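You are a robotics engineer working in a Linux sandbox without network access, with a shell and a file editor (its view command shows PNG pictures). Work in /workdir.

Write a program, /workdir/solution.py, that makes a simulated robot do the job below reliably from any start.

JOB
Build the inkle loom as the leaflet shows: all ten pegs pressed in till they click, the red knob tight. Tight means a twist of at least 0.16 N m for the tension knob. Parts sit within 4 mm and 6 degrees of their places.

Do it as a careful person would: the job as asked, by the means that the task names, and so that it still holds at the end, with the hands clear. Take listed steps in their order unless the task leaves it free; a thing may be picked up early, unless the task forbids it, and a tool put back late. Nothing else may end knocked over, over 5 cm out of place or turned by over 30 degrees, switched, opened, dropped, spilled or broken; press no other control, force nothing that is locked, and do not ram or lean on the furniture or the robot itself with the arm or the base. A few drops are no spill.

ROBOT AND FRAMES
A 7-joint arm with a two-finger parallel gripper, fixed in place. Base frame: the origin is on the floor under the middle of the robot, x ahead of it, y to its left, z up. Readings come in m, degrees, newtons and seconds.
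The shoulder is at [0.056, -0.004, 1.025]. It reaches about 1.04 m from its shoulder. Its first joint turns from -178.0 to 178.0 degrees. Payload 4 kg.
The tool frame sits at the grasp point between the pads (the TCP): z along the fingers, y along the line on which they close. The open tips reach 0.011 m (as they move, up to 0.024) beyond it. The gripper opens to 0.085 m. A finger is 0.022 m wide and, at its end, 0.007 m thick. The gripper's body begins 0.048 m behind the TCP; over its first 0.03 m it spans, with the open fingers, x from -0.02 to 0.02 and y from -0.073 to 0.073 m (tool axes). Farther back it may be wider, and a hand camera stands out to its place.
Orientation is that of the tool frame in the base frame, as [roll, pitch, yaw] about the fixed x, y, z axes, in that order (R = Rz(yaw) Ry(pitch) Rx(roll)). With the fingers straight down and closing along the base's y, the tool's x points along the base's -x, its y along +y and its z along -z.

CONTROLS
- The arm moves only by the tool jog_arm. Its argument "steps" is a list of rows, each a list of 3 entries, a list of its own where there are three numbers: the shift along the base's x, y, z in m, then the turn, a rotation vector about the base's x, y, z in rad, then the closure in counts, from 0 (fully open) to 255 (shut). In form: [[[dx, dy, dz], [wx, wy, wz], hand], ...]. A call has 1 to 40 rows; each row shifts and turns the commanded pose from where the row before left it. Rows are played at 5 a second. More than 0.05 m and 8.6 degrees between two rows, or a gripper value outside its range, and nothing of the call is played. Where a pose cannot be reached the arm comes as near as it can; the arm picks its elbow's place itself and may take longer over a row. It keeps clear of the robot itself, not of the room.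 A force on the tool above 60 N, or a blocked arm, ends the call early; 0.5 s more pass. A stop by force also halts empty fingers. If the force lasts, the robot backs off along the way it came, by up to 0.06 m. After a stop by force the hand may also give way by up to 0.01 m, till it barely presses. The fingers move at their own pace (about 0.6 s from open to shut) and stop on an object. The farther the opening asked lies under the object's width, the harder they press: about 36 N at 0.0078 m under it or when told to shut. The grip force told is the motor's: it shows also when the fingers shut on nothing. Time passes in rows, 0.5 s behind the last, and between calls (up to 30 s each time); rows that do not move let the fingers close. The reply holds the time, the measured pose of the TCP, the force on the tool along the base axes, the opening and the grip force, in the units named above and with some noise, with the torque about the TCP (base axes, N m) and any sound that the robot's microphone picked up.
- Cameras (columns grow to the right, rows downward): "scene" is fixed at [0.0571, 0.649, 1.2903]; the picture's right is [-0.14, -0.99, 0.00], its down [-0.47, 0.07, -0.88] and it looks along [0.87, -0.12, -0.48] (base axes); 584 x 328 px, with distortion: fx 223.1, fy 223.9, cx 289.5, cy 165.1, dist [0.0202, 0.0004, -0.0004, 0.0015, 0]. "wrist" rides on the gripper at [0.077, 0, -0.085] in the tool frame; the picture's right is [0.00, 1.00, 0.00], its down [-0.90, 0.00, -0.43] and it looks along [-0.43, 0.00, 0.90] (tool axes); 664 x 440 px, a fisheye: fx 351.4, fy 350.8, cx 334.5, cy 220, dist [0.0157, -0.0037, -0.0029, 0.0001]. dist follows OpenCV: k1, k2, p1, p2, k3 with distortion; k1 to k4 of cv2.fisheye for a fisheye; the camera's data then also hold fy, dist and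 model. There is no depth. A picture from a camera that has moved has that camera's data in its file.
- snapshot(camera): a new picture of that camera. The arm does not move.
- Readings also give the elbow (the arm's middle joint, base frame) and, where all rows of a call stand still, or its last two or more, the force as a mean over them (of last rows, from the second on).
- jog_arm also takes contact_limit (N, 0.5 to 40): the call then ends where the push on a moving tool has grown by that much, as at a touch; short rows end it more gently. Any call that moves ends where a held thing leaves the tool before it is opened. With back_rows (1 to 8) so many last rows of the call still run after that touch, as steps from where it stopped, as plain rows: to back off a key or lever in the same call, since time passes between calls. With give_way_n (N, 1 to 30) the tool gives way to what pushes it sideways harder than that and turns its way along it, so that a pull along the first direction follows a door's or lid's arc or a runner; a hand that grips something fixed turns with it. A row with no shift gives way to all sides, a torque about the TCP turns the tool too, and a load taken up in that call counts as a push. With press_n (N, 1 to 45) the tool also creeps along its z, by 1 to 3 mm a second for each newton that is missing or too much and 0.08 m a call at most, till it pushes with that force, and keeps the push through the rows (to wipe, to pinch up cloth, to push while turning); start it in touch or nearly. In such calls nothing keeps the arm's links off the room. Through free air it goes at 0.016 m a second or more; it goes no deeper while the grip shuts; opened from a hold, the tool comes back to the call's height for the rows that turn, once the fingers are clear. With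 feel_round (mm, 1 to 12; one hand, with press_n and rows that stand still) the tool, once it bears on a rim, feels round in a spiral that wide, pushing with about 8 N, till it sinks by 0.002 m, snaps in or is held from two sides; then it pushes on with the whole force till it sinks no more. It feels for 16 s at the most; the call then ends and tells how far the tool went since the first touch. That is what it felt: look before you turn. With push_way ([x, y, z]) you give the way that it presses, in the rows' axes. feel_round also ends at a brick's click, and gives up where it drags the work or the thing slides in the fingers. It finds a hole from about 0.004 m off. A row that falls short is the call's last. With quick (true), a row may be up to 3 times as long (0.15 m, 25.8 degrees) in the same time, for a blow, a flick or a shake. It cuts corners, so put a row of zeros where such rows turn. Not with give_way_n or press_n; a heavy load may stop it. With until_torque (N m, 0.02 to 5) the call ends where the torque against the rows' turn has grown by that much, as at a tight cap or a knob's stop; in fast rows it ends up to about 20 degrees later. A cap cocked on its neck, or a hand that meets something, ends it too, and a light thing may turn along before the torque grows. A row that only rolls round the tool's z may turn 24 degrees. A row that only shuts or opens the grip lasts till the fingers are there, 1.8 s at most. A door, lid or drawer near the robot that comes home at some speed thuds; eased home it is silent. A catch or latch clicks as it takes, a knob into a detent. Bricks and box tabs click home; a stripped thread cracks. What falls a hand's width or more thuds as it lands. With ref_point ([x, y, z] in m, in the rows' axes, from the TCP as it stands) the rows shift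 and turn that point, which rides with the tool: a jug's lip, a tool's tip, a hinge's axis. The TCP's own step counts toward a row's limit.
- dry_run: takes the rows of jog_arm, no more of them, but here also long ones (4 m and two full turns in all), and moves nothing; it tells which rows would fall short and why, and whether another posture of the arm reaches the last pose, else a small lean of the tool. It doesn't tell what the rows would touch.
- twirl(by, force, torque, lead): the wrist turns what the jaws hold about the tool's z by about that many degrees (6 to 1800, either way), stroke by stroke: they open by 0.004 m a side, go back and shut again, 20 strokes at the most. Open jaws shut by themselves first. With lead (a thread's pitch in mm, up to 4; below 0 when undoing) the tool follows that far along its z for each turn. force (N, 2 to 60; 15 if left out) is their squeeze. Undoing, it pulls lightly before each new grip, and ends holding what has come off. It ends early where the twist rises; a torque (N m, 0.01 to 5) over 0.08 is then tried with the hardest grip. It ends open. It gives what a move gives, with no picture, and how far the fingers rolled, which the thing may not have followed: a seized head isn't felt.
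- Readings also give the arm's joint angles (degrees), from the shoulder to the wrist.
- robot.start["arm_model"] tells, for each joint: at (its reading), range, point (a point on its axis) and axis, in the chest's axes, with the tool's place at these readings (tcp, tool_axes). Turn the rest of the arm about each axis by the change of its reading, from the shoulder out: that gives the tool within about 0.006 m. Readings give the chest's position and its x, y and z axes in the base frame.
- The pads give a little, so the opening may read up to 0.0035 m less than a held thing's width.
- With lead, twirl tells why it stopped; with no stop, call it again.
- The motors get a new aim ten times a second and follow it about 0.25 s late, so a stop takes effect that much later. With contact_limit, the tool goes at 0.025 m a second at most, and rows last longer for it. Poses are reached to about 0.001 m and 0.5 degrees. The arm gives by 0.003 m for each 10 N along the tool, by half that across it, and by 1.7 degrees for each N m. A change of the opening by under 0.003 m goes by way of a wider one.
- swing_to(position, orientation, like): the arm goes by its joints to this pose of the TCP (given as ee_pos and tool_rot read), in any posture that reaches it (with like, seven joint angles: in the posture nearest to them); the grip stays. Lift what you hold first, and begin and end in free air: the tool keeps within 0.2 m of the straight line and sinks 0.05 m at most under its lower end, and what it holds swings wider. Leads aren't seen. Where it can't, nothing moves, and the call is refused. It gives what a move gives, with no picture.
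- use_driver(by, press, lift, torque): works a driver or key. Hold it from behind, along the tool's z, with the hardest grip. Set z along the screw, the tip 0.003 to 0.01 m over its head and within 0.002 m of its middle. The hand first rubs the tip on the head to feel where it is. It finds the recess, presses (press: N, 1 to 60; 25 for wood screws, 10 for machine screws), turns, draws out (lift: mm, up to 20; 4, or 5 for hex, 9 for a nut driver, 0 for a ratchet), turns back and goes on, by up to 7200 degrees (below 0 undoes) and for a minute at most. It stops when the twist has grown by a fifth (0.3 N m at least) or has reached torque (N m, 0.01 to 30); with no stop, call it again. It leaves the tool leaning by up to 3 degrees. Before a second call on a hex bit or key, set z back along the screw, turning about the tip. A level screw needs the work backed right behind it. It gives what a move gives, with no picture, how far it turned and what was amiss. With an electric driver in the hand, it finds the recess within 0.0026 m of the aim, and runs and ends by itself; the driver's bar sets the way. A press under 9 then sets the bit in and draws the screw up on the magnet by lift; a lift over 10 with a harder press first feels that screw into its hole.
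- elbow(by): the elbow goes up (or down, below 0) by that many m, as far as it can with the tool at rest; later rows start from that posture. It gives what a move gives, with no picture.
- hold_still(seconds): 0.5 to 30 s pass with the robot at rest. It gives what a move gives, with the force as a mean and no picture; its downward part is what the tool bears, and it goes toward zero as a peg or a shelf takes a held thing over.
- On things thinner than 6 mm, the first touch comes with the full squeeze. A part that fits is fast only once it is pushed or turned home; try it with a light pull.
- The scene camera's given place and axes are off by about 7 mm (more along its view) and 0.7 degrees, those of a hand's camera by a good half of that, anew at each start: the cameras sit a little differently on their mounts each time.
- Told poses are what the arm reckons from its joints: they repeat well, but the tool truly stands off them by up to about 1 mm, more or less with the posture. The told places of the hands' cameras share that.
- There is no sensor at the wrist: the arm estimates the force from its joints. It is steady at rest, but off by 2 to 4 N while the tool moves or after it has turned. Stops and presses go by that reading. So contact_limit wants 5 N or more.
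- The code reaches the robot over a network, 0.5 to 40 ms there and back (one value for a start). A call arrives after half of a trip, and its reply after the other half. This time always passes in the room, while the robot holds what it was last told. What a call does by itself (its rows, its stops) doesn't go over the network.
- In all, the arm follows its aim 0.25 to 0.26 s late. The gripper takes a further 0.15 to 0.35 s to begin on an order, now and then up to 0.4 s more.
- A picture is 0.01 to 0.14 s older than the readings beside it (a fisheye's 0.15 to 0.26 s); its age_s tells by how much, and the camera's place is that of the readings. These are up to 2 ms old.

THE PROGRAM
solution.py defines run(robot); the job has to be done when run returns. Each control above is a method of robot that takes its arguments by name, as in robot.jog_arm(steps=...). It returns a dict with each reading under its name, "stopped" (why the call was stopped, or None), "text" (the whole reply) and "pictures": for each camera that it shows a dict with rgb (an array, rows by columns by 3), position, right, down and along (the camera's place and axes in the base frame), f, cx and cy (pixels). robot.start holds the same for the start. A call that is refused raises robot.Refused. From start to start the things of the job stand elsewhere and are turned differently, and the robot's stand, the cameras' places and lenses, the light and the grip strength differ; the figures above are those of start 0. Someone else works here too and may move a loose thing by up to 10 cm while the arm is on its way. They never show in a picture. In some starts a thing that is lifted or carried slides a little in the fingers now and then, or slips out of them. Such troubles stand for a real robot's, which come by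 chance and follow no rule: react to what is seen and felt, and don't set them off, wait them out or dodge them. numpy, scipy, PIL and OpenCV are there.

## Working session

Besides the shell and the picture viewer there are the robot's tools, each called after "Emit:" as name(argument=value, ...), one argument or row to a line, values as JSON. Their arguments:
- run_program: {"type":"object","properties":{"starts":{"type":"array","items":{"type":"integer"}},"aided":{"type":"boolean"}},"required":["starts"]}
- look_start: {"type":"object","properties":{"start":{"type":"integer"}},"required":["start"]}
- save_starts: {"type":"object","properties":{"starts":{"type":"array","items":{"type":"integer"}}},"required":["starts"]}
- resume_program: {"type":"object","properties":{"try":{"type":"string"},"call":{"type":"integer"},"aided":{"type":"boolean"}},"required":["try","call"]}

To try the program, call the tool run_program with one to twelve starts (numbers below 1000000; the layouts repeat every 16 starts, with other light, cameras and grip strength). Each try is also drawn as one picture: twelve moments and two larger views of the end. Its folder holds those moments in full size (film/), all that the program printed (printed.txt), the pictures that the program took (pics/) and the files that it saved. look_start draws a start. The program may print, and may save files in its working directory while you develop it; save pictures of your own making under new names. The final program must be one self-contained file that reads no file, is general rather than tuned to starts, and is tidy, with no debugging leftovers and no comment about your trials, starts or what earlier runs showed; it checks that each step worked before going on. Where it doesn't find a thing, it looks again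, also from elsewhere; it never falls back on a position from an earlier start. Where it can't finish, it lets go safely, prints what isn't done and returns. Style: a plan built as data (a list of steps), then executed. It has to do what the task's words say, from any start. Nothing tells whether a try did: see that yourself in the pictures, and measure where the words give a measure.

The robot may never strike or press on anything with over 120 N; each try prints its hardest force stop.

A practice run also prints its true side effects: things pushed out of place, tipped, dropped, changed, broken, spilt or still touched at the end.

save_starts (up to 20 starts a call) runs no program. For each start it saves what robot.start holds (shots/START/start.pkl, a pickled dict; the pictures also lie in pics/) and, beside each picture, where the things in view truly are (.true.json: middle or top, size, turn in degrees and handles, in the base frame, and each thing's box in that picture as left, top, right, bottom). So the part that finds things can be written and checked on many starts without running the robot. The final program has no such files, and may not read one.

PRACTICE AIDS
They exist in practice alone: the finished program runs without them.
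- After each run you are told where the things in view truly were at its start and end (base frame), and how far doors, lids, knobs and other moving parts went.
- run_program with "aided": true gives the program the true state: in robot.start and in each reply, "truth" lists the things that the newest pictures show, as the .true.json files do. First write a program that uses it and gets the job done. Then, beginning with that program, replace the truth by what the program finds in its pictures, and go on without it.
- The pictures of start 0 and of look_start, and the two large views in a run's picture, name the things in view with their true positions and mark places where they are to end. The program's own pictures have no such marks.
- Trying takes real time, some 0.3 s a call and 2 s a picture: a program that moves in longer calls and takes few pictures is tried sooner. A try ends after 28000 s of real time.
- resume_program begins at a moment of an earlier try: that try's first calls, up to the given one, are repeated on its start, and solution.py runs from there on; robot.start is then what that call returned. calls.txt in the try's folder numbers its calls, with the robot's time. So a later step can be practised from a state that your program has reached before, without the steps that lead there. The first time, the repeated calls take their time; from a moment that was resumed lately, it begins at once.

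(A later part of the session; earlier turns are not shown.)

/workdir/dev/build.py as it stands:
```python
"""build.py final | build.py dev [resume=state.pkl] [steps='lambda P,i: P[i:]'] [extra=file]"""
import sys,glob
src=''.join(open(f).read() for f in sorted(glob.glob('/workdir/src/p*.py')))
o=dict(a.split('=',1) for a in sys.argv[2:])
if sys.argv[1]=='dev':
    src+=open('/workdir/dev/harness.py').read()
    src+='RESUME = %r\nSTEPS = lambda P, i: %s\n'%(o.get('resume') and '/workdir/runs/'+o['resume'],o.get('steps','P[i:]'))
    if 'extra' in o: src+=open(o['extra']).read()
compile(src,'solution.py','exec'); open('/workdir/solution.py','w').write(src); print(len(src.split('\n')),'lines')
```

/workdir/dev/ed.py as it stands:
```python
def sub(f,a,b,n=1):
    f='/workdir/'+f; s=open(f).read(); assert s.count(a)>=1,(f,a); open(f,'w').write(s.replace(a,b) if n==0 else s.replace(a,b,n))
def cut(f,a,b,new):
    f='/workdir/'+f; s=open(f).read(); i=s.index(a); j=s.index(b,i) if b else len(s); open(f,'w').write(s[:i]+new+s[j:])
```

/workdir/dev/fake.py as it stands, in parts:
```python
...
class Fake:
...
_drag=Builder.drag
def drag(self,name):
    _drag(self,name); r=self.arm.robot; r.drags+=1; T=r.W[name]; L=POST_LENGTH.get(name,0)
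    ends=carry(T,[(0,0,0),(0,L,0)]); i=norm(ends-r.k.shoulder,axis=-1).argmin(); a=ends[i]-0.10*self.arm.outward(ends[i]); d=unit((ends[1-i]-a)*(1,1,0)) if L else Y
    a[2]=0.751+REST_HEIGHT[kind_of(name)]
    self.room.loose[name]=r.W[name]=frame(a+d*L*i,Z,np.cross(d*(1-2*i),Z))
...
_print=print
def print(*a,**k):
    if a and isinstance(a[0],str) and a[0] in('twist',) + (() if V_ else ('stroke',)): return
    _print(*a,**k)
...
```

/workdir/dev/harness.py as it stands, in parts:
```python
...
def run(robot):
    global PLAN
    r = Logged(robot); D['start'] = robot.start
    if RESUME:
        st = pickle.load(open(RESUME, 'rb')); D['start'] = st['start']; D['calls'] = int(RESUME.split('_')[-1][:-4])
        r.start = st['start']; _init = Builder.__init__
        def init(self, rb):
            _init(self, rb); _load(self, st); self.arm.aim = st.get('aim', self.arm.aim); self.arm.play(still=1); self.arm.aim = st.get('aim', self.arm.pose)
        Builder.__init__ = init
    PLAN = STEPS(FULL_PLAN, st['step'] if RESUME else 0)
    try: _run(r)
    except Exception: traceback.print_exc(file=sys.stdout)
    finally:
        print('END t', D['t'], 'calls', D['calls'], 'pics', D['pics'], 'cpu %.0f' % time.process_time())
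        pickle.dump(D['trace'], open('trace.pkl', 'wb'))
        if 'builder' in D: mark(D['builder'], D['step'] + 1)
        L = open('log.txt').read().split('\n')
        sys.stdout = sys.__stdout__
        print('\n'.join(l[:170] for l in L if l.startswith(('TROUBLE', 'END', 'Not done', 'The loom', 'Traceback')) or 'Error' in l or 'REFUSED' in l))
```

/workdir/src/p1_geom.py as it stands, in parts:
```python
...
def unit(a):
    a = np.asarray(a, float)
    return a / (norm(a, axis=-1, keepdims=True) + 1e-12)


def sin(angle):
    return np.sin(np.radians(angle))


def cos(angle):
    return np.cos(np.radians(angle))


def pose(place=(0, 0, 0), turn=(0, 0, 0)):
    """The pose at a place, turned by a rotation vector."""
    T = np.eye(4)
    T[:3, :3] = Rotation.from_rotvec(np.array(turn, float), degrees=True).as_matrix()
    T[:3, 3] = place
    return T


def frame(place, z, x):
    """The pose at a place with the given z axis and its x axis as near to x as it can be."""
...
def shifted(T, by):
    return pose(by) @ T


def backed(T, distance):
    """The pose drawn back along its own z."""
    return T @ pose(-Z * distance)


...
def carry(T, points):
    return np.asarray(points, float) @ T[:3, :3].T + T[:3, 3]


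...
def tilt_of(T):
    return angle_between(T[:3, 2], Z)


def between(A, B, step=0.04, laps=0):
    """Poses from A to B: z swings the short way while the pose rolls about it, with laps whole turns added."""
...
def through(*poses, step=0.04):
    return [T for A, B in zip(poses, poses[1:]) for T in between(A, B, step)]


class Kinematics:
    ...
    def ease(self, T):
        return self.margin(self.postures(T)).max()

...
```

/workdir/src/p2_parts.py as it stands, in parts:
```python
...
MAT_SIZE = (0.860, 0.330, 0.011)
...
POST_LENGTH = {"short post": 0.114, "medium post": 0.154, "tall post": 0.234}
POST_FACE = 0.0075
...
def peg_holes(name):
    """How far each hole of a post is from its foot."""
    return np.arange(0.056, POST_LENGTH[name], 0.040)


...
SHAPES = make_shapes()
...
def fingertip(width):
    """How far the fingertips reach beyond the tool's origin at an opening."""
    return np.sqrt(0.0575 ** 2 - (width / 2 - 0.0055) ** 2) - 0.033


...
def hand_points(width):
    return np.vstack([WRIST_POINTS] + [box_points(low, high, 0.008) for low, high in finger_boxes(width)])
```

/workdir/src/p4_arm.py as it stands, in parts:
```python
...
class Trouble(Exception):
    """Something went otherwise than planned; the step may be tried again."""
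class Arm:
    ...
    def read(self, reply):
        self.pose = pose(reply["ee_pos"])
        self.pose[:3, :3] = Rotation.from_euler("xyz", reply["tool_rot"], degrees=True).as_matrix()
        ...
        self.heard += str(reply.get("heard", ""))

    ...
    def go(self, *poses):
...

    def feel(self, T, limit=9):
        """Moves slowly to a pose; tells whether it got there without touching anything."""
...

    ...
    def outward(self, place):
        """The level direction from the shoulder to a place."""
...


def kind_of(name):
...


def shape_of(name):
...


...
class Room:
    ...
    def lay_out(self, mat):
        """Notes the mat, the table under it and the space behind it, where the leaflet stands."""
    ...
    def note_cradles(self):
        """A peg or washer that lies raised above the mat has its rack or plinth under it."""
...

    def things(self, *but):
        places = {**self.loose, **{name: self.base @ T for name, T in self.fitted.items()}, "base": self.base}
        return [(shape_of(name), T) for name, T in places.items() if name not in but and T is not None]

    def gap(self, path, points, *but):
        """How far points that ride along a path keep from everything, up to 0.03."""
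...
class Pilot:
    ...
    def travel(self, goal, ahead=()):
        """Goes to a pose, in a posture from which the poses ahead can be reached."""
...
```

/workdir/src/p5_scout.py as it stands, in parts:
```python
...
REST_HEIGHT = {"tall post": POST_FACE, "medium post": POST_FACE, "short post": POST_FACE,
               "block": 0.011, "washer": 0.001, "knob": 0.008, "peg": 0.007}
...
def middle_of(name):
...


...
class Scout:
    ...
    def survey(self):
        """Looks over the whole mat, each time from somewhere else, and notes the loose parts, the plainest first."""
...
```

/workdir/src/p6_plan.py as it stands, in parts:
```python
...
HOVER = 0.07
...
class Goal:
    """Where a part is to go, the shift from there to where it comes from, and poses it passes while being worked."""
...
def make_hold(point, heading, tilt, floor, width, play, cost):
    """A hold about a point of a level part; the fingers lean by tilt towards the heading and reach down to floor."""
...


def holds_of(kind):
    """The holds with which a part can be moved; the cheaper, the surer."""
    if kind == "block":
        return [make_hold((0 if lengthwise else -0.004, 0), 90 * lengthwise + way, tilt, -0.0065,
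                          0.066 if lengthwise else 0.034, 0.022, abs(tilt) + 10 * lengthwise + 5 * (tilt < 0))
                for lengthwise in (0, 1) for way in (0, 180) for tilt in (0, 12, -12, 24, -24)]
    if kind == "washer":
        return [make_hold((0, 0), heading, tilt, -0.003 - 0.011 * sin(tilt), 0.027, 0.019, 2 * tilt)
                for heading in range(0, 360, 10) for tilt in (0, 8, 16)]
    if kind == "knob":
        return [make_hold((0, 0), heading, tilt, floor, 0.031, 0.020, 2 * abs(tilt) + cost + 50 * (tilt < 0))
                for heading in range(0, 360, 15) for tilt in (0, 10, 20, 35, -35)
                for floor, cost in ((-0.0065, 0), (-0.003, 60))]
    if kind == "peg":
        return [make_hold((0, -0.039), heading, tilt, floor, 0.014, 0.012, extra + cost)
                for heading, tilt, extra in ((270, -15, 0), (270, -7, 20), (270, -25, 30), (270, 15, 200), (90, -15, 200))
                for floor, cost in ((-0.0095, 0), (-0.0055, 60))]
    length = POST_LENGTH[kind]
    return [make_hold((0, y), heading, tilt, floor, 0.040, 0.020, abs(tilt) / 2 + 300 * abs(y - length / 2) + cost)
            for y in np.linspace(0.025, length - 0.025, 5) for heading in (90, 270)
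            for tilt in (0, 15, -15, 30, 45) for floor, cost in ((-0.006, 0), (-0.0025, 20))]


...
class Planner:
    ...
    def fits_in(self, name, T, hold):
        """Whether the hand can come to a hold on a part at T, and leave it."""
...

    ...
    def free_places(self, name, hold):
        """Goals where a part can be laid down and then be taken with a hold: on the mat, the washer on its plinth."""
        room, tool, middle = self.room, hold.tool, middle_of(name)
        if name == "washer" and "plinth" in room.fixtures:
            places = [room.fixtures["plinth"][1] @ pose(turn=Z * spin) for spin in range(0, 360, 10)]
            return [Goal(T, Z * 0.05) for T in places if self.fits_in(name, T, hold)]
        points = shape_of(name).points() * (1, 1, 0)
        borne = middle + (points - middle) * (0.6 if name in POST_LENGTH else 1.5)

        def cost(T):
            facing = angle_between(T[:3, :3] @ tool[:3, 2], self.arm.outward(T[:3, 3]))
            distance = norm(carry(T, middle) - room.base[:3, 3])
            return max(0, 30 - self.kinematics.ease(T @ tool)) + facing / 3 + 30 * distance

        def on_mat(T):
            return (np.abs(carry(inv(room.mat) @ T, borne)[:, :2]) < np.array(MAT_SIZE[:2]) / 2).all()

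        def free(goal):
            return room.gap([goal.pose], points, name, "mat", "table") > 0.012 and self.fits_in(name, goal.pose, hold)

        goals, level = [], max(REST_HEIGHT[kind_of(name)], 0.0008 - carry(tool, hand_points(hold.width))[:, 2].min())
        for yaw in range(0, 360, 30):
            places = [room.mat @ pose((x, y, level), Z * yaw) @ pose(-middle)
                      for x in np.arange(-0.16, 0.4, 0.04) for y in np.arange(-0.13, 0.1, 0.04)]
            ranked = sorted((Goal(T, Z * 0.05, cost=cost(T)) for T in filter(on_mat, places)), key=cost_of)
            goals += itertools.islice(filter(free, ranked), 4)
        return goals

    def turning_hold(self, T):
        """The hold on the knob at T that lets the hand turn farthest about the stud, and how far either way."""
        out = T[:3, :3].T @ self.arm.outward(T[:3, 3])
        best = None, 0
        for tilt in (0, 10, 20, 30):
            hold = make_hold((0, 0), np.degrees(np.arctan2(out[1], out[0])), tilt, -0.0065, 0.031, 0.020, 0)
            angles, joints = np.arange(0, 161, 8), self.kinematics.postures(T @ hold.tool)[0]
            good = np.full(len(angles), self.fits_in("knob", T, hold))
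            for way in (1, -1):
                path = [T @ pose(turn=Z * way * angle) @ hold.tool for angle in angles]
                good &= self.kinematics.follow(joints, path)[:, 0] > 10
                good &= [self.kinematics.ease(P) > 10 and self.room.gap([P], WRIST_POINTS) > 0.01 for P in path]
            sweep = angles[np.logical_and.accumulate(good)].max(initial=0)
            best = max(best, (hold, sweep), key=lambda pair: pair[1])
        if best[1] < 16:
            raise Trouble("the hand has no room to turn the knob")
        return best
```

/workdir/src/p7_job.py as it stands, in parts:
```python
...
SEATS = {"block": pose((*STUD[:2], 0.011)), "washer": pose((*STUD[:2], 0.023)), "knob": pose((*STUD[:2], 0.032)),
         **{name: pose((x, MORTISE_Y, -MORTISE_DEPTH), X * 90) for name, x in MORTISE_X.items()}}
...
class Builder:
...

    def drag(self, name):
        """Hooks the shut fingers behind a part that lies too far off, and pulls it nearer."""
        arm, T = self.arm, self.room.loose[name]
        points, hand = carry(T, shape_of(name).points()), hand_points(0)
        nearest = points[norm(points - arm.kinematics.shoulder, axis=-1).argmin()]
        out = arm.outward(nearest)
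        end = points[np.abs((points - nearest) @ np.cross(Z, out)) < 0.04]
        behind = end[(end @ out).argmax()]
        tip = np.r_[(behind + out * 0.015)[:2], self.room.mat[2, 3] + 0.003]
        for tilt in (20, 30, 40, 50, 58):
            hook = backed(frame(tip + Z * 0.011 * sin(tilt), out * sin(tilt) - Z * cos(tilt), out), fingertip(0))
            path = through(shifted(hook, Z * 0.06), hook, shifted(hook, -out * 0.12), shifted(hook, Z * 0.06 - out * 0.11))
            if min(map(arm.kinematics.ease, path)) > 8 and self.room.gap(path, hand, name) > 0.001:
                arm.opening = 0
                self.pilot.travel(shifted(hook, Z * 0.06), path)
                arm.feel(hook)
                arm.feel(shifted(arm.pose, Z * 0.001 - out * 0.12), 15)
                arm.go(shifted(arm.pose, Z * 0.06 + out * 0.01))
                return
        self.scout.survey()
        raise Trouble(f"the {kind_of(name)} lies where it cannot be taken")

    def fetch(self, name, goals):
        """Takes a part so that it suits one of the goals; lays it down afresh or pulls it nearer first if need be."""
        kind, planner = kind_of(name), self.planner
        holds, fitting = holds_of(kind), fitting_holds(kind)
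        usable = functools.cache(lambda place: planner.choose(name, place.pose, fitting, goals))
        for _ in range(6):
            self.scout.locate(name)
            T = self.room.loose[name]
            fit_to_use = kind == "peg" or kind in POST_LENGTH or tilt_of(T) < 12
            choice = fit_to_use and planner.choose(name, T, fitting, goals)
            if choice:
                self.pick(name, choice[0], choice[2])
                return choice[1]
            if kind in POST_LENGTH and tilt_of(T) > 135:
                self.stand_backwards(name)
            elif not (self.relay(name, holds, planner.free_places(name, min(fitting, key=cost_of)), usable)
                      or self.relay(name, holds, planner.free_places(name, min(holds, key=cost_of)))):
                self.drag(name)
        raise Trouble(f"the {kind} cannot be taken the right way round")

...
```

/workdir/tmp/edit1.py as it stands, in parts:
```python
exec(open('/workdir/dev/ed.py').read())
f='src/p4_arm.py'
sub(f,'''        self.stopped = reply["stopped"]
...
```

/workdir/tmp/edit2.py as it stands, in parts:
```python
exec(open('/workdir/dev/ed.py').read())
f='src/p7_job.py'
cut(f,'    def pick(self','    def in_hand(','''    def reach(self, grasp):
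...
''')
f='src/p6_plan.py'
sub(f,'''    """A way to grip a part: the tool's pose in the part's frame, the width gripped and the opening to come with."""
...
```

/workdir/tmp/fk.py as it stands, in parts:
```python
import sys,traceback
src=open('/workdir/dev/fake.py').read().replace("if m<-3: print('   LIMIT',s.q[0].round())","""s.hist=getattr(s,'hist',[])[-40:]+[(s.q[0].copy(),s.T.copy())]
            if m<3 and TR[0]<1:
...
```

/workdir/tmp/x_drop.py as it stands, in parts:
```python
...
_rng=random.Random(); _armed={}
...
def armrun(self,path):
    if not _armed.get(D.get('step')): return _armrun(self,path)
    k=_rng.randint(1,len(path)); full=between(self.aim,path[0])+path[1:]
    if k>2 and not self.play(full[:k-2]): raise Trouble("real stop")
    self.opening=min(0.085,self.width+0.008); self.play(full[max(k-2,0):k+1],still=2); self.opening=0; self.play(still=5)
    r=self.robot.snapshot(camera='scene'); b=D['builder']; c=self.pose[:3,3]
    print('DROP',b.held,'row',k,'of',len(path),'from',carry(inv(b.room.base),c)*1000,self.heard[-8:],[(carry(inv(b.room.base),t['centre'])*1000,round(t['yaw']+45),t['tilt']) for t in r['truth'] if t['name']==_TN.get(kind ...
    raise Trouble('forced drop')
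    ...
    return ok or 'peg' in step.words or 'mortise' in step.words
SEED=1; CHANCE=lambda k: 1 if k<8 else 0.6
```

View /workdir/runs/041_start84/film.png

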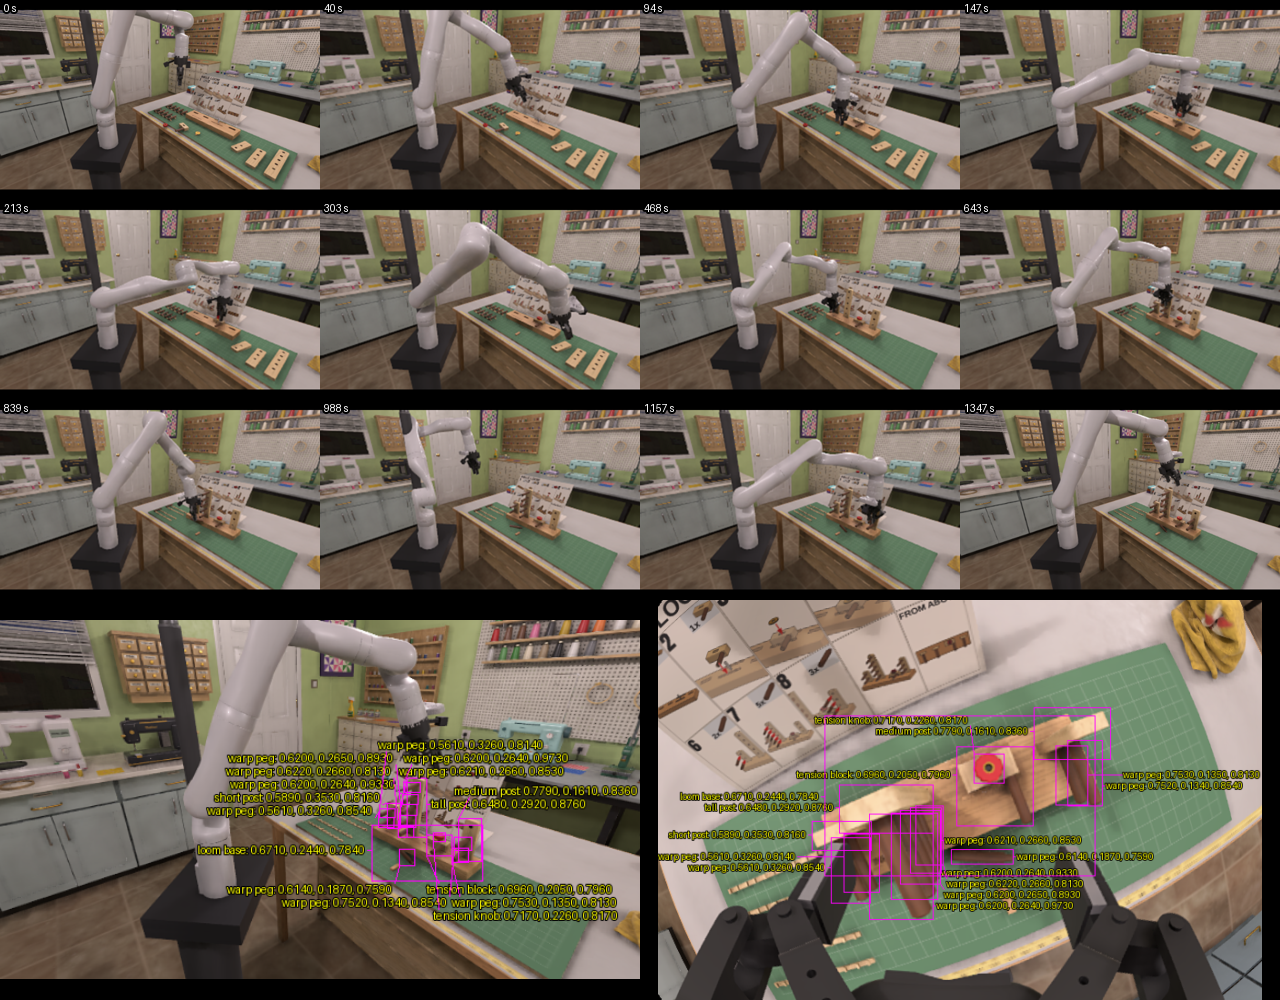

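```bash
cd /workdir && python3 - <<'E'
exec(open('dev/ed.py').read())
cut('src/p6_plan.py','''    if kind == "peg":
        return [make_hold((0, -0.039)''','    length = POST_LENGTH[kind]','''    if kind == "peg":
        ways = [(-0.039, 270, tilt, cost) for tilt, cost in ((-15, 0), (-7, 20), (-25, 30))]
        ways += [(y, heading, tilt, 200 + abs(tilt) + 1000 * abs(y + 0.039))
                 for y in (-0.039, -0.062, -0.010) for heading in (90, 270) for tilt in (0, 15, -15, 30, -30, 45)]
        return [make_hold((0, y), heading, tilt, floor, 0.014, 0.012, extra + cost)
                for y, heading, tilt, extra in ways for floor, cost in ((-0.0095, 0), (-0.0055, 60))]
''')
sub('src/p6_plan.py','''        def on_mat(T):
            return (np.abs(carry(inv(room.mat) @ T, borne)[:, :2]) < np.array(MAT_SIZE[:2]) / 2).all()

''','')
sub('src/p6_plan.py','''            ranked = sorted((Goal(T, Z * 0.05, cost=cost(T)) for T in filter(on_mat, places)), key=cost_of)
''','''            ranked = sorted((Goal(T, Z * 0.05, cost=cost(T)) for T in places if room.on_mat(carry(T, borne))), key=cost_of)
''')
sub('src/p4_arm.py','''    def things(self, *but):''','''    def on_mat(self, points):
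        return (np.abs(carry(inv(self.mat), points)[..., :2]) < np.array(MAT_SIZE[:2]) / 2).all()

    def things(self, *but):''')
sub('src/p6_plan.py','''    def turning_hold(self, T):''','''    def shoves(self, name):
        """Where a part might be pushed, and by what shift; the shifts after which it can be gripped come first."""
        room, T, points = self.room, self.room.loose[name], shape_of(name).points()
        middle, holds, but = carry(T, middle_of(name)), holds_of(kind_of(name)), (name, "mat", "table")
        if norm(middle - self.kinematics.shoulder) > 0.8:
            nearest = min(carry(T, points), key=lambda point: norm(point - self.kinematics.shoulder))
            yield nearest + (middle - nearest) / 5, -0.12 * self.arm.outward(nearest)
        flat = frame(np.r_[middle[:2], room.mat[2, 3] + REST_HEIGHT[kind_of(name)]], Z, T[:3, 0]) @ pose(-middle_of(name))
        needed = min(0, room.gap([T], points, *but)) - 0.002
        shifts = [length * room.mat[:3, :3] @ (cos(heading), sin(heading), 0)
                  for length in (0.06, 0.10, 0.15, 0.22) for heading in range(0, 360, 30)]
        shifts = [shift for shift in shifts if room.on_mat([middle + shift, middle + shift + 0.04 * unit(shift)])
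                  and room.gap(between(T, shifted(T, shift), 0.015), points, *but) > needed]
        yield from ((middle, shift) for shift in shifts
                    if any(self.fits_in(name, shifted(flat, shift), hold) for hold in holds))
        yield from ((middle, shift) for shift in shifts)

    def shove_path(self, name, at, shift):
        """Poses for the shut fingers: over the spot behind a point of a part, there, shifted, and lifted; or None."""
        points, way, hand = carry(self.room.loose[name], shape_of(name).points()), unit(shift), hand_points(0)
        points = points[np.abs((points - at) @ np.cross(Z, way)) < 0.02]
        behind = points[(points @ way).argmin()]
        tip = at + way * ((behind - at) @ way - 0.015)
        tip[2] = points[norm((points - behind)[:, :2], axis=-1) < 0.01, 2].min() + 0.003
        for tilt, turn in itertools.product((10, 20, 30, 40, 50, 58), (0, 45, -45, 90, -90)):
            lean = carry(pose(turn=Z * turn), self.arm.outward(tip))
            hook = backed(frame(tip + Z * 0.011 * sin(tilt), lean * sin(tilt) - Z * cos(tilt), lean), fingertip(0))
            poses = [shifted(hook, Z * 0.06), hook, shifted(hook, shift), shifted(hook, shift - way * 0.01 + Z * 0.06)]
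            if min(map(self.kinematics.ease, poses)) > 8 and self.room.gap(through(*poses, step=0.015), hand, name) > 0.001:
                return poses
        return None

    def turning_hold(self, T):''')
cut('src/p7_job.py','    def drag(self, name):','    def fetch(self','''    def drag(self, name):
        """Sets the shut fingers down behind a part that lies too far off or hemmed in, and pushes it along."""
        arm = self.arm
        poses = next(filter(None, (self.planner.shove_path(name, *shove) for shove in self.planner.shoves(name))), None)
        if not poses:
            self.scout.survey()
            raise Trouble(f"the {kind_of(name)} lies where it cannot be taken")
        above, start, end, _ = poses
        shift, arm.opening = (end - start)[:3, 3], 0
        self.pilot.travel(above, through(*poses))
        arm.feel(start)
        arm.feel(shifted(arm.pose, shift + Z * 0.001), 15)
        self.room.loose[name] = shifted(self.room.loose[name], 0.7 * (arm.pose - start)[:3, 3] * (1, 1, 0))
        arm.go(shifted(arm.pose, Z * 0.06 - unit(shift) * 0.01))

''')
sub('dev/fake.py',"    _drag(self,name); r=self.arm.robot; r.drags+=1;","    _print('   drag',name,norm(carry(self.room.loose[name],middle_of(name))-self.arm.kinematics.shoulder).round(2)); _drag(self,name); r=self.arm.robot; r.drags+=1;")
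E
cat > tmp/sh.py <<'E'
import sys; sys.argv=sys.argv[:1]+sys.argv[1:]
src=open('/workdir/dev/fake.py').read().split("if __name__")[0]; exec(src); V_=False
import time
for lay_ in (4,):
  r=Fake(lay_); b=r.b=Builder(r); room=b.room; room.base=r.base; room.lay_out(r.base@pose((0,-0.05,-0.034)))
  room.loose=dict(r.W); room.note_cradles(); room.loose={}
  for n in SEATS: room.fitted[n]=SEATS[n]
  for p in POST_LENGTH:
    for i,h in enumerate(peg_holes(p)): room.fitted['peg %d of %s'%(i,p)]=SEATS[p]@pose((0,h,POST_FACE),X*-90)
  rng=np.random.default_rng(0); stat={}
  for k in range(60):
    x,y,yaw=rng.uniform(-0.25,0.22),rng.uniform(-0.12,0.09),rng.uniform(0,360)
    if k%3==0: y,yaw=-0.058,90
    z=0.007 if abs(x)<0.175 and abs(y)<0.05 else -0.027
    T=r.base@pose((x,y,z),Z*yaw)@pose(-middle_of('peg'))
    if room.gap([T],SHAPES['peg'].points(),'mat','table','base' if z>0 else '')<-0.0005: continue
    room.loose={'peg 0':T}; t=time.process_time()
    n=sum(b.planner.fits_in('peg 0',T,h) for h in holds_of('peg')); s=''
    if not n:
        for at,shift in b.planner.shoves('peg 0'):
            P=b.planner.shove_path('peg 0',at,shift)
            if P: s=(r.base[:3,:3].T@shift*1000).round(),round(180-tilt_of(P[0])); break
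        else: s='NONE'
    print(round(x*1000),round(y*1000),round(yaw),z,'holds',n,s,'%.1f'%(time.process_time()-t))
E
timeout 500 python3 tmp/sh.py
```

```text
49 -58 90 -0.027 holds 0 NONE 39.2
-242 51 329 -0.027 holds 16  0.6
189 -58 90 -0.027 holds 1  0.4
153 -113 263 -0.027 holds 10  0.6
-109 -58 90 -0.027 holds 0 NONE 35.1
39 -39 359 0.007 holds 36  0.5
211 -58 90 -0.027 holds 1  0.3
-22 -58 90 -0.027 holds 0 NONE 31.8
29 -49 141 0.007 holds 3  0.3
168 -58 90 -0.027 holds 0 (array([-60.,   0.,   0.]), 58) 11.5
-211 55 283 -0.027 holds 23  0.5
-92 -58 90 -0.027 holds 0 NONE 26.9
23 -58 90 -0.027 holds 0 NONE 33.6
-156 78 131 -0.027 holds 0 (array([60., -0.,  0.]), 30) 5.0
-43 -58 90 -0.027 holds 0 NONE 32.6
188 -96 262 -0.027 holds 3  0.4
186 -58 90 -0.027 holds 0 (array([-30., -52.,   0.]), 40) 1.7
-180 84 320 -0.027 holds 3  0.3
137 -58 90 -0.027 holds 0 (array([-100.,    0.,    0.]), 58) 16.4
127 74 96 -0.027 holds 0 NONE 5.4
-231 -58 90 -0.027 holds 0 (array([60., -0.,  0.]), 10) 15.9
-88 -30 348 0.007 holds 6  0.5
14 -66 87 -0.027 holds 0 (array([150.,   0.,   0.]), 50) 13.8
167 -58 90 -0.027 holds 1  0.4
131 -2 104 0.007 holds 0 NONE 13.4
-56 -58 90 -0.027 holds 0 NONE 41.2
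201 -42 199 -0.027 holds 6  0.4
-59 -58 90 -0.027 holds 0 NONE 37.9
137 -33 299 0.007 holds 2  0.3
57 -58 90 -0.027 holds 0 NONE 39.6
194 -93 311 -0.027 holds 12  0.5
-20 -58 90 -0.027 holds 0 NONE 38.9
164 -13 124 0.007 holds 0 NONE 22.2
218 -58 90 -0.027 holds 2  0.4
200 74 269 -0.027 holds 0 NONE 10.5
```

```bash
cd /workdir && python3 - <<'E'
exec(open('dev/ed.py').read())
cut('src/p6_plan.py','''        for tilt, turn in itertools.product((10, 20, 30, 40, 50, 58)''','''    def turning_hold''','''        out = self.arm.outward(tip)
        leans = sorted((self.room.mat[:3, :3] @ (cos(a), sin(a), 0) for a in range(0, 360, 30)), key=lambda a: -a @ out)
        for aside, tilt, lean in itertools.product((0, 0.005, -0.005), (10, 20, 30, 45, 58), leans[:7]):
            place = tip + np.cross(Z, way) * aside + Z * 0.011 * sin(tilt)
            hook = backed(frame(place, lean * sin(tilt) - Z * cos(tilt), lean), fingertip(0))
            poses = [backed(hook, HOVER), hook, shifted(hook, shift), backed(shifted(hook, shift - way * 0.005), HOVER)]
            if (min(map(self.kinematics.ease, poses)) > 8 and self.room.gap([hook], hand, name) > 0.001
                    and self.room.gap(through(*poses, step=0.015), hand, name) > 0.001):
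                return poses
        return None

''')
E
timeout 500 python3 tmp/sh.py | grep "holds 0"
```

```text
49 -58 90 -0.027 holds 0 (array([220.,  -0.,   0.]), 58) 9.6
-109 -58 90 -0.027 holds 0 (array([-60.,   0.,   0.]), 45) 2.4
-22 -58 90 -0.027 holds 0 (array([60., -0.,  0.]), 58) 11.8
168 -58 90 -0.027 holds 0 (array([60., -0.,  0.]), 58) 0.8
-92 -58 90 -0.027 holds 0 (array([-100.,    0.,    0.]), 45) 6.1
23 -58 90 -0.027 holds 0 (array([220.,  -0.,   0.]), 58) 9.8
-156 78 131 -0.027 holds 0 (array([60., -0.,  0.]), 30) 3.8
-43 -58 90 -0.027 holds 0 (array([-150.,    0.,    0.]), 45) 8.9
186 -58 90 -0.027 holds 0 (array([60., -0.,  0.]), 58) 0.7
137 -58 90 -0.027 holds 0 (array([100.,  -0.,   0.]), 58) 3.5
127 74 96 -0.027 holds 0 NONE 3.8
-231 -58 90 -0.027 holds 0 (array([60., -0.,  0.]), 10) 11.9
14 -66 87 -0.027 holds 0 (array([150.,   0.,   0.]), 45) 8.0
131 -2 104 0.007 holds 0 NONE 9.1
-56 -58 90 -0.027 holds 0 (array([220.,  -0.,   0.]), 45) 10.8
-59 -58 90 -0.027 holds 0 (array([60., -0.,  0.]), 45) 11.9
57 -58 90 -0.027 holds 0 (array([150.,   0.,   0.]), 58) 6.8
-20 -58 90 -0.027 holds 0 (array([60., -0.,  0.]), 58) 11.2
164 -13 124 0.007 holds 0 (array([-50., -87.,   0.]), 58) 6.0
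200 74 269 -0.027 holds 0 NONE 7.9
```

```bash
cd /workdir && python3 - <<'E'
exec(open('dev/ed.py').read())
cut('src/p6_plan.py','''            poses = [backed(hook, HOVER), hook''','''    def turning_hold''','''            if self.kinematics.ease(hook) < 8 or self.room.gap([hook, shifted(hook, shift)], hand, name) < 0.001:
                continue
            for lead in (Z * 0.06, hook[:3, 2] * -HOVER):
                poses = [shifted(hook, by) for by in (lead, 0 * Z, shift, shift + lead - way * 0.005)]
                if (min(map(self.kinematics.ease, poses)) > 8
                        and self.room.gap(through(*poses, step=0.015), hand, name) > 0.001):
                    return poses
        return None

''')
cut('src/p7_job.py','''        above, start, end, _ = poses''','''    def fetch(self''','''        arm.opening = 0
        self.pilot.travel(poses[0], through(*poses))
        _, shift, away = np.diff(poses, axis=0)[:, :3, 3]
        arm.feel(poses[1])
        arm.feel(shifted(arm.pose, shift + Z * 0.001), 15)
        self.room.loose[name] = shifted(self.room.loose[name], 0.7 * shift)
        arm.go(shifted(arm.pose, away))

''')
sub('src/p6_plan.py','over the spot behind a point of a part, there, shifted, and lifted; or None.','clear of a part, behind a point of it, shifted, and clear again; or None.')
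E
(timeout 500 python3 -u dev/fake.py 1 6 8 > tmp/f1.txt 2>&1 & timeout 500 python3 -u dev/fake.py 10 14  > tmp/f2.txt 2>&1; wait); cat tmp/f1.txt tmp/f2.txt | cut -c1-220
```

```text
   drag tall post 0.8
1 sim 841 [37, 24, 21, 24, 90, 1, 52, 57, 51, 76, 44, 36, 34, 38, 38, 46, 48, 37, 41, 41, 5] pics 123 swings 3 lays 3 drags 1 margin 9 cpu 42
   drag tall post 0.93
   drag tall post 0.88
6 sim 791 [34, 22, 20, 24, 125, 1, 56, 48, 27, 60, 36, 33, 34, 35, 39, 37, 38, 38, 39, 41, 5] pics 124 swings 0 lays 1 drags 2 margin 10 cpu 32
   drag tall post 0.85
8 sim 764 [34, 23, 21, 24, 89, 1, 52, 34, 27, 44, 36, 36, 48, 37, 43, 37, 44, 48, 41, 41, 5] pics 111 swings 4 lays 0 drags 1 margin 7 cpu 29
   drag tall post 0.99
10 sim 902 [34, 23, 19, 55, 143, 1, 62, 24, 51, 98, 36, 36, 34, 38, 45, 37, 41, 37, 42, 42, 5] pics 138 swings 3 lays 4 drags 1 margin 4 cpu 49
   drag tall post 0.99
14 sim 860 [37, 24, 22, 24, 120, 1, 56, 57, 27, 109, 34, 35, 34, 37, 38, 37, 39, 37, 41, 46, 5] pics 129 swings 4 lays 3 drags 1 margin 7 cpu 40
```

```bash
cd /workdir && python3 - <<'E'
exec(open('dev/ed.py').read())
sub('src/p6_plan.py','if norm(middle - self.kinematics.shoulder) > 0.8:','if name in POST_LENGTH and norm(middle - self.kinematics.shoulder) > 0.75:')
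sub('tmp/x_drop.py','CHANCE=lambda k: 1 if k<8 else 0.6','CHANCE=lambda k: 1 if k<10 else 0.5')
sub('tmp/x_drop.py','k=_rng.randint(1,len(path));','k=_rng.randint(1,max(1,int(len(path)*0.85)));')
sub('dev/harness.py',"if l.startswith(('TROUBLE', 'END', 'Not done', 'The loom', 'Traceback')) or 'Error' in l or 'REFUSED' in l","if l.startswith(('TROUBLE', 'END', 'Not done', 'The loom', 'Traceback', 'FAILED')) and 'forced' not in l and 'does not sit' not in l or 'Error' in l")
sub('dev/harness.py',"l[:170] for l in L","l[:90] for l in L")
E
python3 dev/build.py dev "steps=P[:1]+P[7:]" extra=tmp/x_drop.py
```

```text
1851 lines
```

Emit:
run_program(
  starts=[100,102,103,104,106,110],
  aided=true,
)

```text
start 100: the program ran to its end; ended at 1799 s after 1117 calls; force stops 0; side effects: none; picture: runs/042_start100/film.png
truly, at the start (base frame, m): short post middle [0.781, 0.029, 0.758], turned 120.0 degrees; tall post middle [0.899, -0.069, 0.758], turned -45.0 degrees; medium post middle [0.82, -0.046, 0.758], turned -45.0 degrees; tension block middle [0.461, 0.174, 0.762], turned -60.0 degrees; brass washer middle [0.569, 0.131, 0.76], turned -45.0 degrees; warp peg middle [0.294, 0.421, 0.763], turned -45.0 degrees; warp peg middle [0.324, 0.391, 0.763], turned -45.0 degrees; warp peg middle [0.353, 0.362, 0.763], turned -45.0 degrees; warp peg middle [0.383, 0.332, 0.763], turned -45.0 degrees; warp peg middle [0.413, 0.302, 0.763], turned -45.0 degrees; warp peg middle [0.386, 0.513, 0.763], turned -45.0 degrees; warp peg middle [0.415, 0.483, 0.763], turned -45.0 degrees; warp peg middle [0.445, 0.454, 0.763], turned -45.0 degrees; warp peg middle [0.475, 0.424, 0.763], turned -45.0 degrees; warp peg middle [0.505, 0.394, 0.763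], turned -45.0 degrees; tension knob middle [0.365, 0.214, 0.748], turned 90.0 degrees
truly, at the end (base frame, m): short post middle [0.588, 0.355, 0.816], turned -45.0 degrees; tall post middle [0.647, 0.293, 0.876], turned -45.0 degrees; medium post middle [0.778, 0.162, 0.836], turned -45.0 degrees; tension block middle [0.462, 0.176, 0.762], turned -62.0 degrees; brass washer middle [0.57, 0.131, 0.76], turned -45.0 degrees; warp peg middle [0.752, 0.137, 0.814], turned -45.0 degrees; warp peg middle [0.619, 0.266, 0.933], turned -41.0 degrees; warp peg middle [0.62, 0.267, 0.853], turned -45.0 degrees; warp peg middle [0.56, 0.327, 0.854], turned -45.0 degrees; warp peg middle [0.751, 0.136, 0.853], turned -43.0 degrees; warp peg middle [0.618, 0.264, 0.973], turned -45.0 degrees; warp peg middle [0.62, 0.266, 0.894], turned -45.0 degrees; warp peg middle [0.621, 0.267, 0.813], turned 135.0 degrees; warp peg middle [0.561, 0.328, 0.814], turned -45.0 degrees; tension knob middle [0.365, 0.214, 0.748], turned 90.0 degrees; loom base middle [0.67, 0.245, 0.784], turned -45.0 degrees
TROUBLE c785 p178 the peg is nowhere to be seen
TROUBLE c943 p215 the peg lies where it cannot be taken
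TROUBLE c976 p226 the peg has moved
TROUBLE c1021 p241 the peg lies where it cannot be taken
TROUBLE c1066 p256 the peg lies where it cannot be taken
TROUBLE c1111 p271 the peg lies where it cannot be taken
FAILED STEP press peg 3 into the medium post
The loom is built.
END t 1798.5 calls 1117 pics 273 cpu 401

start 102: the program ran to its end; ended at 1734 s after 1109 calls; force stops 0; side effects: none; picture: runs/042_start102/film.png
truly, at the start (base frame, m): short post middle [0.813, -0.046, 0.758], turned -135.0 degrees; tall post middle [0.93, -0.184, 0.758], turned -9.0 degrees; medium post middle [0.929, 0.05, 0.758], turned 65.0 degrees; tension block middle [0.638, 0.016, 0.762], turned -50.0 degrees; brass washer middle [0.605, 0.096, 0.76], turned -45.0 degrees; warp peg middle [0.329, 0.386, 0.763], turned -45.0 degrees; warp peg middle [0.359, 0.356, 0.763], turned -45.0 degrees; warp peg middle [0.388, 0.326, 0.763], turned -45.0 degrees; warp peg middle [0.418, 0.297, 0.763], turned -45.0 degrees; warp peg middle [0.448, 0.267, 0.763], turned -45.0 degrees; warp peg middle [0.421, 0.478, 0.763], turned -45.0 degrees; warp peg middle [0.451, 0.448, 0.763], turned -45.0 degrees; warp peg middle [0.48, 0.418, 0.763], turned -45.0 degrees; warp peg middle [0.51, 0.389, 0.763], turned -45.0 degrees; warp peg middle [0.54, 0.359, 0.763], turned -45.0 degrees; tension knob middle [0.75, 0.029, 0.759], turned 106.0 degrees
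truly, at the end (base frame, m): short post middle [0.52, 0.181, 0.758], turned -119.0 degrees; tall post middle [0.681, 0.257, 0.876], turned -45.0 degrees; medium post middle [0.813, 0.127, 0.836], turned -45.0 degrees; tension block middle [0.638, 0.016, 0.762], turned -50.0 degrees; brass washer middle [0.606, 0.095, 0.76], turned -45.0 degrees; warp peg middle [0.329, 0.386, 0.763], turned -45.0 degrees; warp peg middle [0.785, 0.099, 0.894], turned -42.0 degrees; warp peg middle [0.786, 0.1, 0.814], turned -44.0 degrees; warp peg middle [0.653, 0.229, 0.973], turned -45.0 degrees; warp peg middle [0.656, 0.232, 0.813], turned -45.0 degrees; warp peg middle [0.421, 0.478, 0.763], turned -45.0 degrees; warp peg middle [0.786, 0.1, 0.853], turned 147.0 degrees; warp peg middle [0.655, 0.231, 0.853], turned -45.0 degrees; warp peg middle [0.653, 0.23, 0.933], turned -44.0 degrees; warp peg middle [0.654, 0.229, 0.892], turned 127.0 degrees; tension knob middle [0.75, 0.029, 0.759], turned 106.0 degrees
TROUBLE c117 p31 there is no way to go on from here
TROUBLE c134 p34 there is no way to go on from here
TROUBLE c151 p37 there is no way to go on from here
TROUBLE c168 p40 there is no way to go on from here
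FAILED STEP stand the short post in its mortise
TROUBLE c316 p77 there is no way to go on from here
TROUBLE c400 p97 the fingers did not get round the peg
TROUBLE c426 p103 the fingers did not get round the peg
TROUBLE c450 p111 the peg lies where it cannot be taken
TROUBLE c473 p117 the hole is not where it should be
FAILED STEP press peg 1 into the short post
TROUBLE c504 p126 the peg lies where it cannot be taken
TROUBLE c528 p134 the peg lies where it cannot be taken
TROUBLE c552 p142 the peg lies where it cannot be taken
TROUBLE c578 p150 the peg lies where it cannot be taken
TROUBLE c600 p156 the hole is not where it should be
FAILED STEP press peg 2 into the short post
The loom is built.
END t 1734.0 calls 1109 pics 255 cpu 366

start 103: the program ran to its end; ended at 1810 s after 1120 calls; force stops 0; side effects: none; picture: runs/042_start103/film.png
truly, at the start (base frame, m): short post middle [0.719, 0.026, 0.758], turned -45.0 degrees; tall post middle [0.864, -0.034, 0.758], turned -45.0 degrees; medium post middle [0.784, -0.01, 0.758], turned -45.0 degrees; tension block middle [0.442, 0.237, 0.762], turned 73.0 degrees; brass washer middle [0.534, 0.166, 0.76], turned -45.0 degrees; warp peg middle [0.258, 0.457, 0.763], turned -45.0 degrees; warp peg middle [0.288, 0.427, 0.763], turned -45.0 degrees; warp peg middle [0.318, 0.397, 0.763], turned -45.0 degrees; warp peg middle [0.347, 0.367, 0.763], turned -45.0 degrees; warp peg middle [0.377, 0.338, 0.763], turned -45.0 degrees; warp peg middle [0.35, 0.548, 0.763], turned -45.0 degrees; warp peg middle [0.38, 0.519, 0.763], turned -45.0 degrees; warp peg middle [0.41, 0.489, 0.763], turned -45.0 degrees; warp peg middle [0.439, 0.459, 0.763], turned -45.0 degrees; warp peg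 middle [0.469, 0.43, 0.763], turned -45.0 degrees; tension knob middle [0.511, 0.084, 0.754], turned 110.0 degrees
truly, at the end (base frame, m): short post middle [0.558, 0.396, 0.816], turned -45.0 degrees; tall post middle [0.617, 0.334, 0.876], turned -45.0 degrees; medium post middle [0.747, 0.203, 0.836], turned -45.0 degrees; tension block middle [0.458, 0.252, 0.762], turned 35.0 degrees; brass washer middle [0.535, 0.167, 0.76], turned -45.0 degrees; warp peg middle [0.719, 0.176, 0.894], turned 134.0 degrees; warp peg middle [0.72, 0.177, 0.813], turned -46.0 degrees; warp peg middle [0.589, 0.307, 0.933], turned -46.0 degrees; warp peg middle [0.591, 0.309, 0.813], turned -46.0 degrees; warp peg middle [0.59, 0.308, 0.853], turned -12.0 degrees; warp peg middle [0.72, 0.177, 0.854], turned -46.0 degrees; warp peg middle [0.588, 0.306, 0.973], turned -45.0 degrees; warp peg middle [0.59, 0.307, 0.893], turned -44.0 degrees; warp peg middle [0.531, 0.368, 0.854], turned -47.0 degrees; warp peg middle [0.53, 0.368, 0.814], turned -46.0 degrees; tension knob middle [0.511, 0.084, 0.753], turned 100.0 degrees
TROUBLE c687 p136 the peg will not click in
TROUBLE c1044 p203 the peg lies where it cannot be taken
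TROUBLE c1068 p211 the peg lies where it cannot be taken
The loom is built.
END t 1809.7 calls 1120 pics 220 cpu 237

start 104: the program ran to its end; ended at 2582 s after 1282 calls; force stops 0; side effects: loom peg on the floor; loom peg on the floor; picture: runs/042_start104/film.png
truly, at the start (base frame, m): short post middle [0.866, -0.032, 0.758], turned 50.0 degrees; tall post middle [0.838, -0.223, 0.756], turned 156.0 degrees; medium post middle [0.657, -0.083, 0.758], turned -10.0 degrees; tension block middle [0.398, 0.123, 0.762], turned 9.0 degrees; brass washer middle [0.499, 0.06, 0.76], turned -45.0 degrees; warp peg middle [0.223, 0.35, 0.763], turned -45.0 degrees; warp peg middle [0.253, 0.321, 0.763], turned -45.0 degrees; warp peg middle [0.282, 0.291, 0.763], turned -45.0 degrees; warp peg middle [0.312, 0.261, 0.763], turned -45.0 degrees; warp peg middle [0.342, 0.232, 0.763], turned -45.0 degrees; warp peg middle [0.315, 0.442, 0.763], turned -45.0 degrees; warp peg middle [0.345, 0.413, 0.763], turned -45.0 degrees; warp peg middle [0.374, 0.383, 0.763], turned -45.0 degrees; warp peg middle [0.404, 0.353, 0.763], turned -45.0 degrees; warp peg middle [0.434, 0.323, 0.763], turned -45.0 degrees; tension knob middle [0.763, 0.008, 0.759], turned -171.0 degrees
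truly, at the end (base frame, m): short post middle [0.536, -0.041, 0.771], turned -159.0 degrees; tall post middle [0.573, 0.113, 0.876], turned -65.0 degrees; medium post middle [0.651, -0.054, 0.836], turned -65.0 degrees; tension block middle [0.398, 0.123, 0.762], turned 9.0 degrees; brass washer middle [0.499, 0.06, 0.76], turned -45.0 degrees; warp peg middle [0.615, -0.07, 0.853], turned -65.0 degrees; warp peg middle [0.124, -0.22, 0.008], turned 133.0 degrees; warp peg middle [0.54, 0.098, 0.813], turned -66.0 degrees; warp peg middle [0.538, 0.098, 0.853], turned 23.0 degrees; warp peg middle [0.614, -0.07, 0.894], turned -66.0 degrees; warp peg middle [0.616, -0.07, 0.813], turned -65.0 degrees; warp peg middle [0.536, 0.097, 0.973], turned -65.0 degrees; warp peg middle [0.537, 0.097, 0.933], turned -65.0 degrees; warp peg middle [0.538, 0.098, 0.893], turned 113.0 degrees; tension knob middle [0.763, 0.007, 0.759], turned -171.0 degrees; loom base middle [0.578, 0.061, 0.784], turned -65.0 degrees
TROUBLE c160 p48 the short post is nowhere to be seen
TROUBLE c220 p68 the short post lies where it cannot be taken
TROUBLE c274 p86 the short post is nowhere to be seen
TROUBLE c313 p99 the short post lies where it cannot be taken
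FAILED STEP stand the short post in its mortise
TROUBLE c533 p153 the hole is not where it should be
TROUBLE c538 p154 there is no way to go on from here
TROUBLE c543 p155 there is no way to go on from here
TROUBLE c548 p156 there is no way to go on from here
TROUBLE c553 p157 there is no way to go on from here
TROUBLE c558 p158 there is no way to go on from here
FAILED STEP press peg 1 into the short post
TROUBLE c615 p175 the peg lies where it cannot be taken
TROUBLE c657 p185 the hole is not where it should be
TROUBLE c662 p186 there is no way to go on from here
TROUBLE c667 p187 there is no way to go on from here
TROUBLE c672 p188 there is no way to go on from here
FAILED STEP press peg 2 into the short post
TROUBLE c891 p233 a move was cut short (out of reach)
TROUBLE c892 p233 a move was cut short (out of reach)
TROUBLE c1036 p268 a move was cut short (out of reach)
TROUBLE c1166 p303 the peg is nowhere to be seen
TROUBLE c1239 p319 a move was cut short (out of reach)
The loom is built.
END t 2581.7 calls 1282 pics 326 cpu 890

start 106: the program ran to its end; ended at 2474 s after 1494 calls; force stops 0; side effects: none; picture: runs/042_start106/film.png
truly, at the start (base frame, m): short post middle [0.87, 0.122, 0.758], turned 105.0 degrees; tall post middle [1.007, -0.031, 0.755], turned -163.0 degrees; medium post middle [0.635, 0.171, 0.758], turned -41.0 degrees; tension block middle [0.527, 0.315, 0.762], turned -45.0 degrees; brass washer middle [0.604, 0.237, 0.76], turned -45.0 degrees; warp peg middle [0.329, 0.527, 0.763], turned -45.0 degrees; warp peg middle [0.359, 0.498, 0.763], turned -45.0 degrees; warp peg middle [0.388, 0.468, 0.763], turned -45.0 degrees; warp peg middle [0.418, 0.438, 0.763], turned -45.0 degrees; warp peg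 middle [0.448, 0.409, 0.763], turned -45.0 degrees; warp peg middle [0.421, 0.619, 0.763], turned -45.0 degrees; warp peg middle [0.451, 0.59, 0.763], turned -45.0 degrees; warp peg middle [0.48, 0.56, 0.763], turned -45.0 degrees; warp peg middle [0.51, 0.53, 0.763], turned -45.0 degrees; warp peg middle [0.54, 0.5, 0.763], turned -45.0 degrees; tension knob middle [0.412, 0.324, 0.753], turned 112.0 degrees
truly, at the end (base frame, m): short post middle [0.903, 0.378, 0.747], turned 45.0 degrees; tall post middle [0.685, 0.402, 0.876], turned -45.0 degrees; medium post middle [0.815, 0.272, 0.836], turned -45.0 degrees; tension block middle [0.527, 0.315, 0.762], turned -44.0 degrees; brass washer middle [0.605, 0.238, 0.76], turned -45.0 degrees; warp peg middle [0.33, 0.528, 0.763], turned -45.0 degrees; warp peg middle [0.788, 0.244, 0.894], turned 127.0 degrees; warp peg middle [0.656, 0.374, 0.972], turned -45.0 degrees; warp peg middle [0.651, 0.373, 0.928], turned -49.0 degrees; warp peg middle [0.659, 0.377, 0.814], turned -44.0 degrees; warp peg middle [0.422, 0.62, 0.763], turned -45.0 degrees; warp peg middle [0.788, 0.244, 0.853], turned -46.0 degrees; warp peg middle [0.788, 0.245, 0.814], turned -47.0 degrees; warp peg middle [0.657, 0.375, 0.893], turned -45.0 degrees; warp peg middle [0.659, 0.376, 0.854], turned -45.0 degrees; tension knob middle [0.412, 0.324, 0.751], turned 108.0 degrees
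TROUBLE c106 p32 the short post lies where it cannot be taken
TROUBLE c130 p40 the short post lies where it cannot be taken
TROUBLE c154 p48 the short post lies where it cannot be taken
TROUBLE c178 p56 the short post lies where it cannot be taken
FAILED STEP stand the short post in its mortise
TROUBLE c455 p114 the hole is not where it should be
TROUBLE c485 p121 the hole is not where it should be
TROUBLE c514 p128 the hole is not where it should be
TROUBLE c543 p135 the hole is not where it should be
TROUBLE c618 p144 the hole is not where it should be
FAILED STEP press peg 1 into the short post
TROUBLE c684 p161 the hole is not where it should be
TROUBLE c733 p172 the hole is not where it should be
TROUBLE c764 p179 the hole is not where it should be
TROUBLE c842 p188 the hole is not where it should be
FAILED STEP press peg 2 into the short post
TROUBLE c1248 p243 the peg will not click in
The loom is built.
END t 2474.4 calls 1494 pics 290 cpu 314

start 110: the program ran to its end; ended at 1416 s after 946 calls; force stops 0; side effects: loom peg on the floor; picture: runs/042_start110/film.png
truly, at the start (base frame, m): short post middle [0.853, -0.027, 0.758], turned -33.0 degrees; tall post middle [1.007, -0.14, 0.758], turned -44.0 degrees; medium post middle [0.733, -0.122, 0.758], turned 51.0 degrees; tension block middle [0.563, 0.101, 0.762], turned -128.0 degrees; brass washer middle [0.605, 0.025, 0.76], turned -45.0 degrees; warp peg middle [0.329, 0.315, 0.763], turned -45.0 degrees; warp peg middle [0.359, 0.285, 0.763], turned -45.0 degrees; warp peg middle [0.388, 0.256, 0.763], turned -45.0 degrees; warp peg middle [0.418, 0.226, 0.763], turned -45.0 degrees; warp peg middle [0.448, 0.196, 0.763], turned -45.0 degrees; warp peg middle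 [0.421, 0.407, 0.763], turned -45.0 degrees; warp peg middle [0.451, 0.377, 0.763], turned -45.0 degrees; warp peg middle [0.48, 0.348, 0.763], turned -45.0 degrees; warp peg middle [0.51, 0.318, 0.763], turned -45.0 degrees; warp peg middle [0.54, 0.288, 0.763], turned -45.0 degrees; tension knob middle [0.543, 0.01, 0.759], turned -161.0 degrees
truly, at the end (base frame, m): short post middle [0.623, 0.248, 0.816], turned -45.0 degrees; tall post middle [0.682, 0.187, 0.876], turned -45.0 degrees; medium post middle [0.813, 0.057, 0.836], turned -45.0 degrees; tension block middle [0.563, 0.1, 0.762], turned -127.0 degrees; brass washer middle [0.605, 0.025, 0.76], turned -45.0 degrees; warp peg middle [0.321, 0.307, 0.763], turned 135.0 degrees; warp peg middle [0.654, 0.159, 0.934], turned 131.0 degrees; warp peg middle [0.655, 0.16, 0.854], turned -45.0 degrees; warp peg middle [0.656, 0.161, 0.814], turned -45.0 degrees; warp peg middle [0.786, 0.03, 0.814], turned -45.0 degrees; warp peg middle [0.653, 0.159, 0.973], turned -45.0 degrees; warp peg middle [0.654, 0.16, 0.894], turned -45.0 degrees; warp peg middle [0.595, 0.221, 0.853], turned -45.0 degrees; warp peg middle [0.596, 0.221, 0.814], turned -44.0 degrees; tension knob middle [0.543, 0.01, 0.759], turned -161.0 degrees; loom base middle [0.705, 0.139, 0.784], turned -45.0 degrees
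TROUBLE c796 p175 the peg lies where it cannot be taken
TROUBLE c821 p179 the fingers did not get round the peg
TROUBLE c838 p183 the fingers did not get round the peg
TROUBLE c855 p187 the fingers did not get round the peg
FAILED STEP press peg 2 into the medium post
TROUBLE c872 p191 the fingers did not get round the peg
TROUBLE c889 p195 the fingers did not get round the peg
TROUBLE c906 p199 the fingers did not get round the peg
TROUBLE c923 p203 the fingers did not get round the peg
TROUBLE c940 p207 the fingers did not get round the peg
FAILED STEP press peg 3 into the medium post
The loom is built.
END t 1415.5 calls 946 pics 209 cpu 225
```

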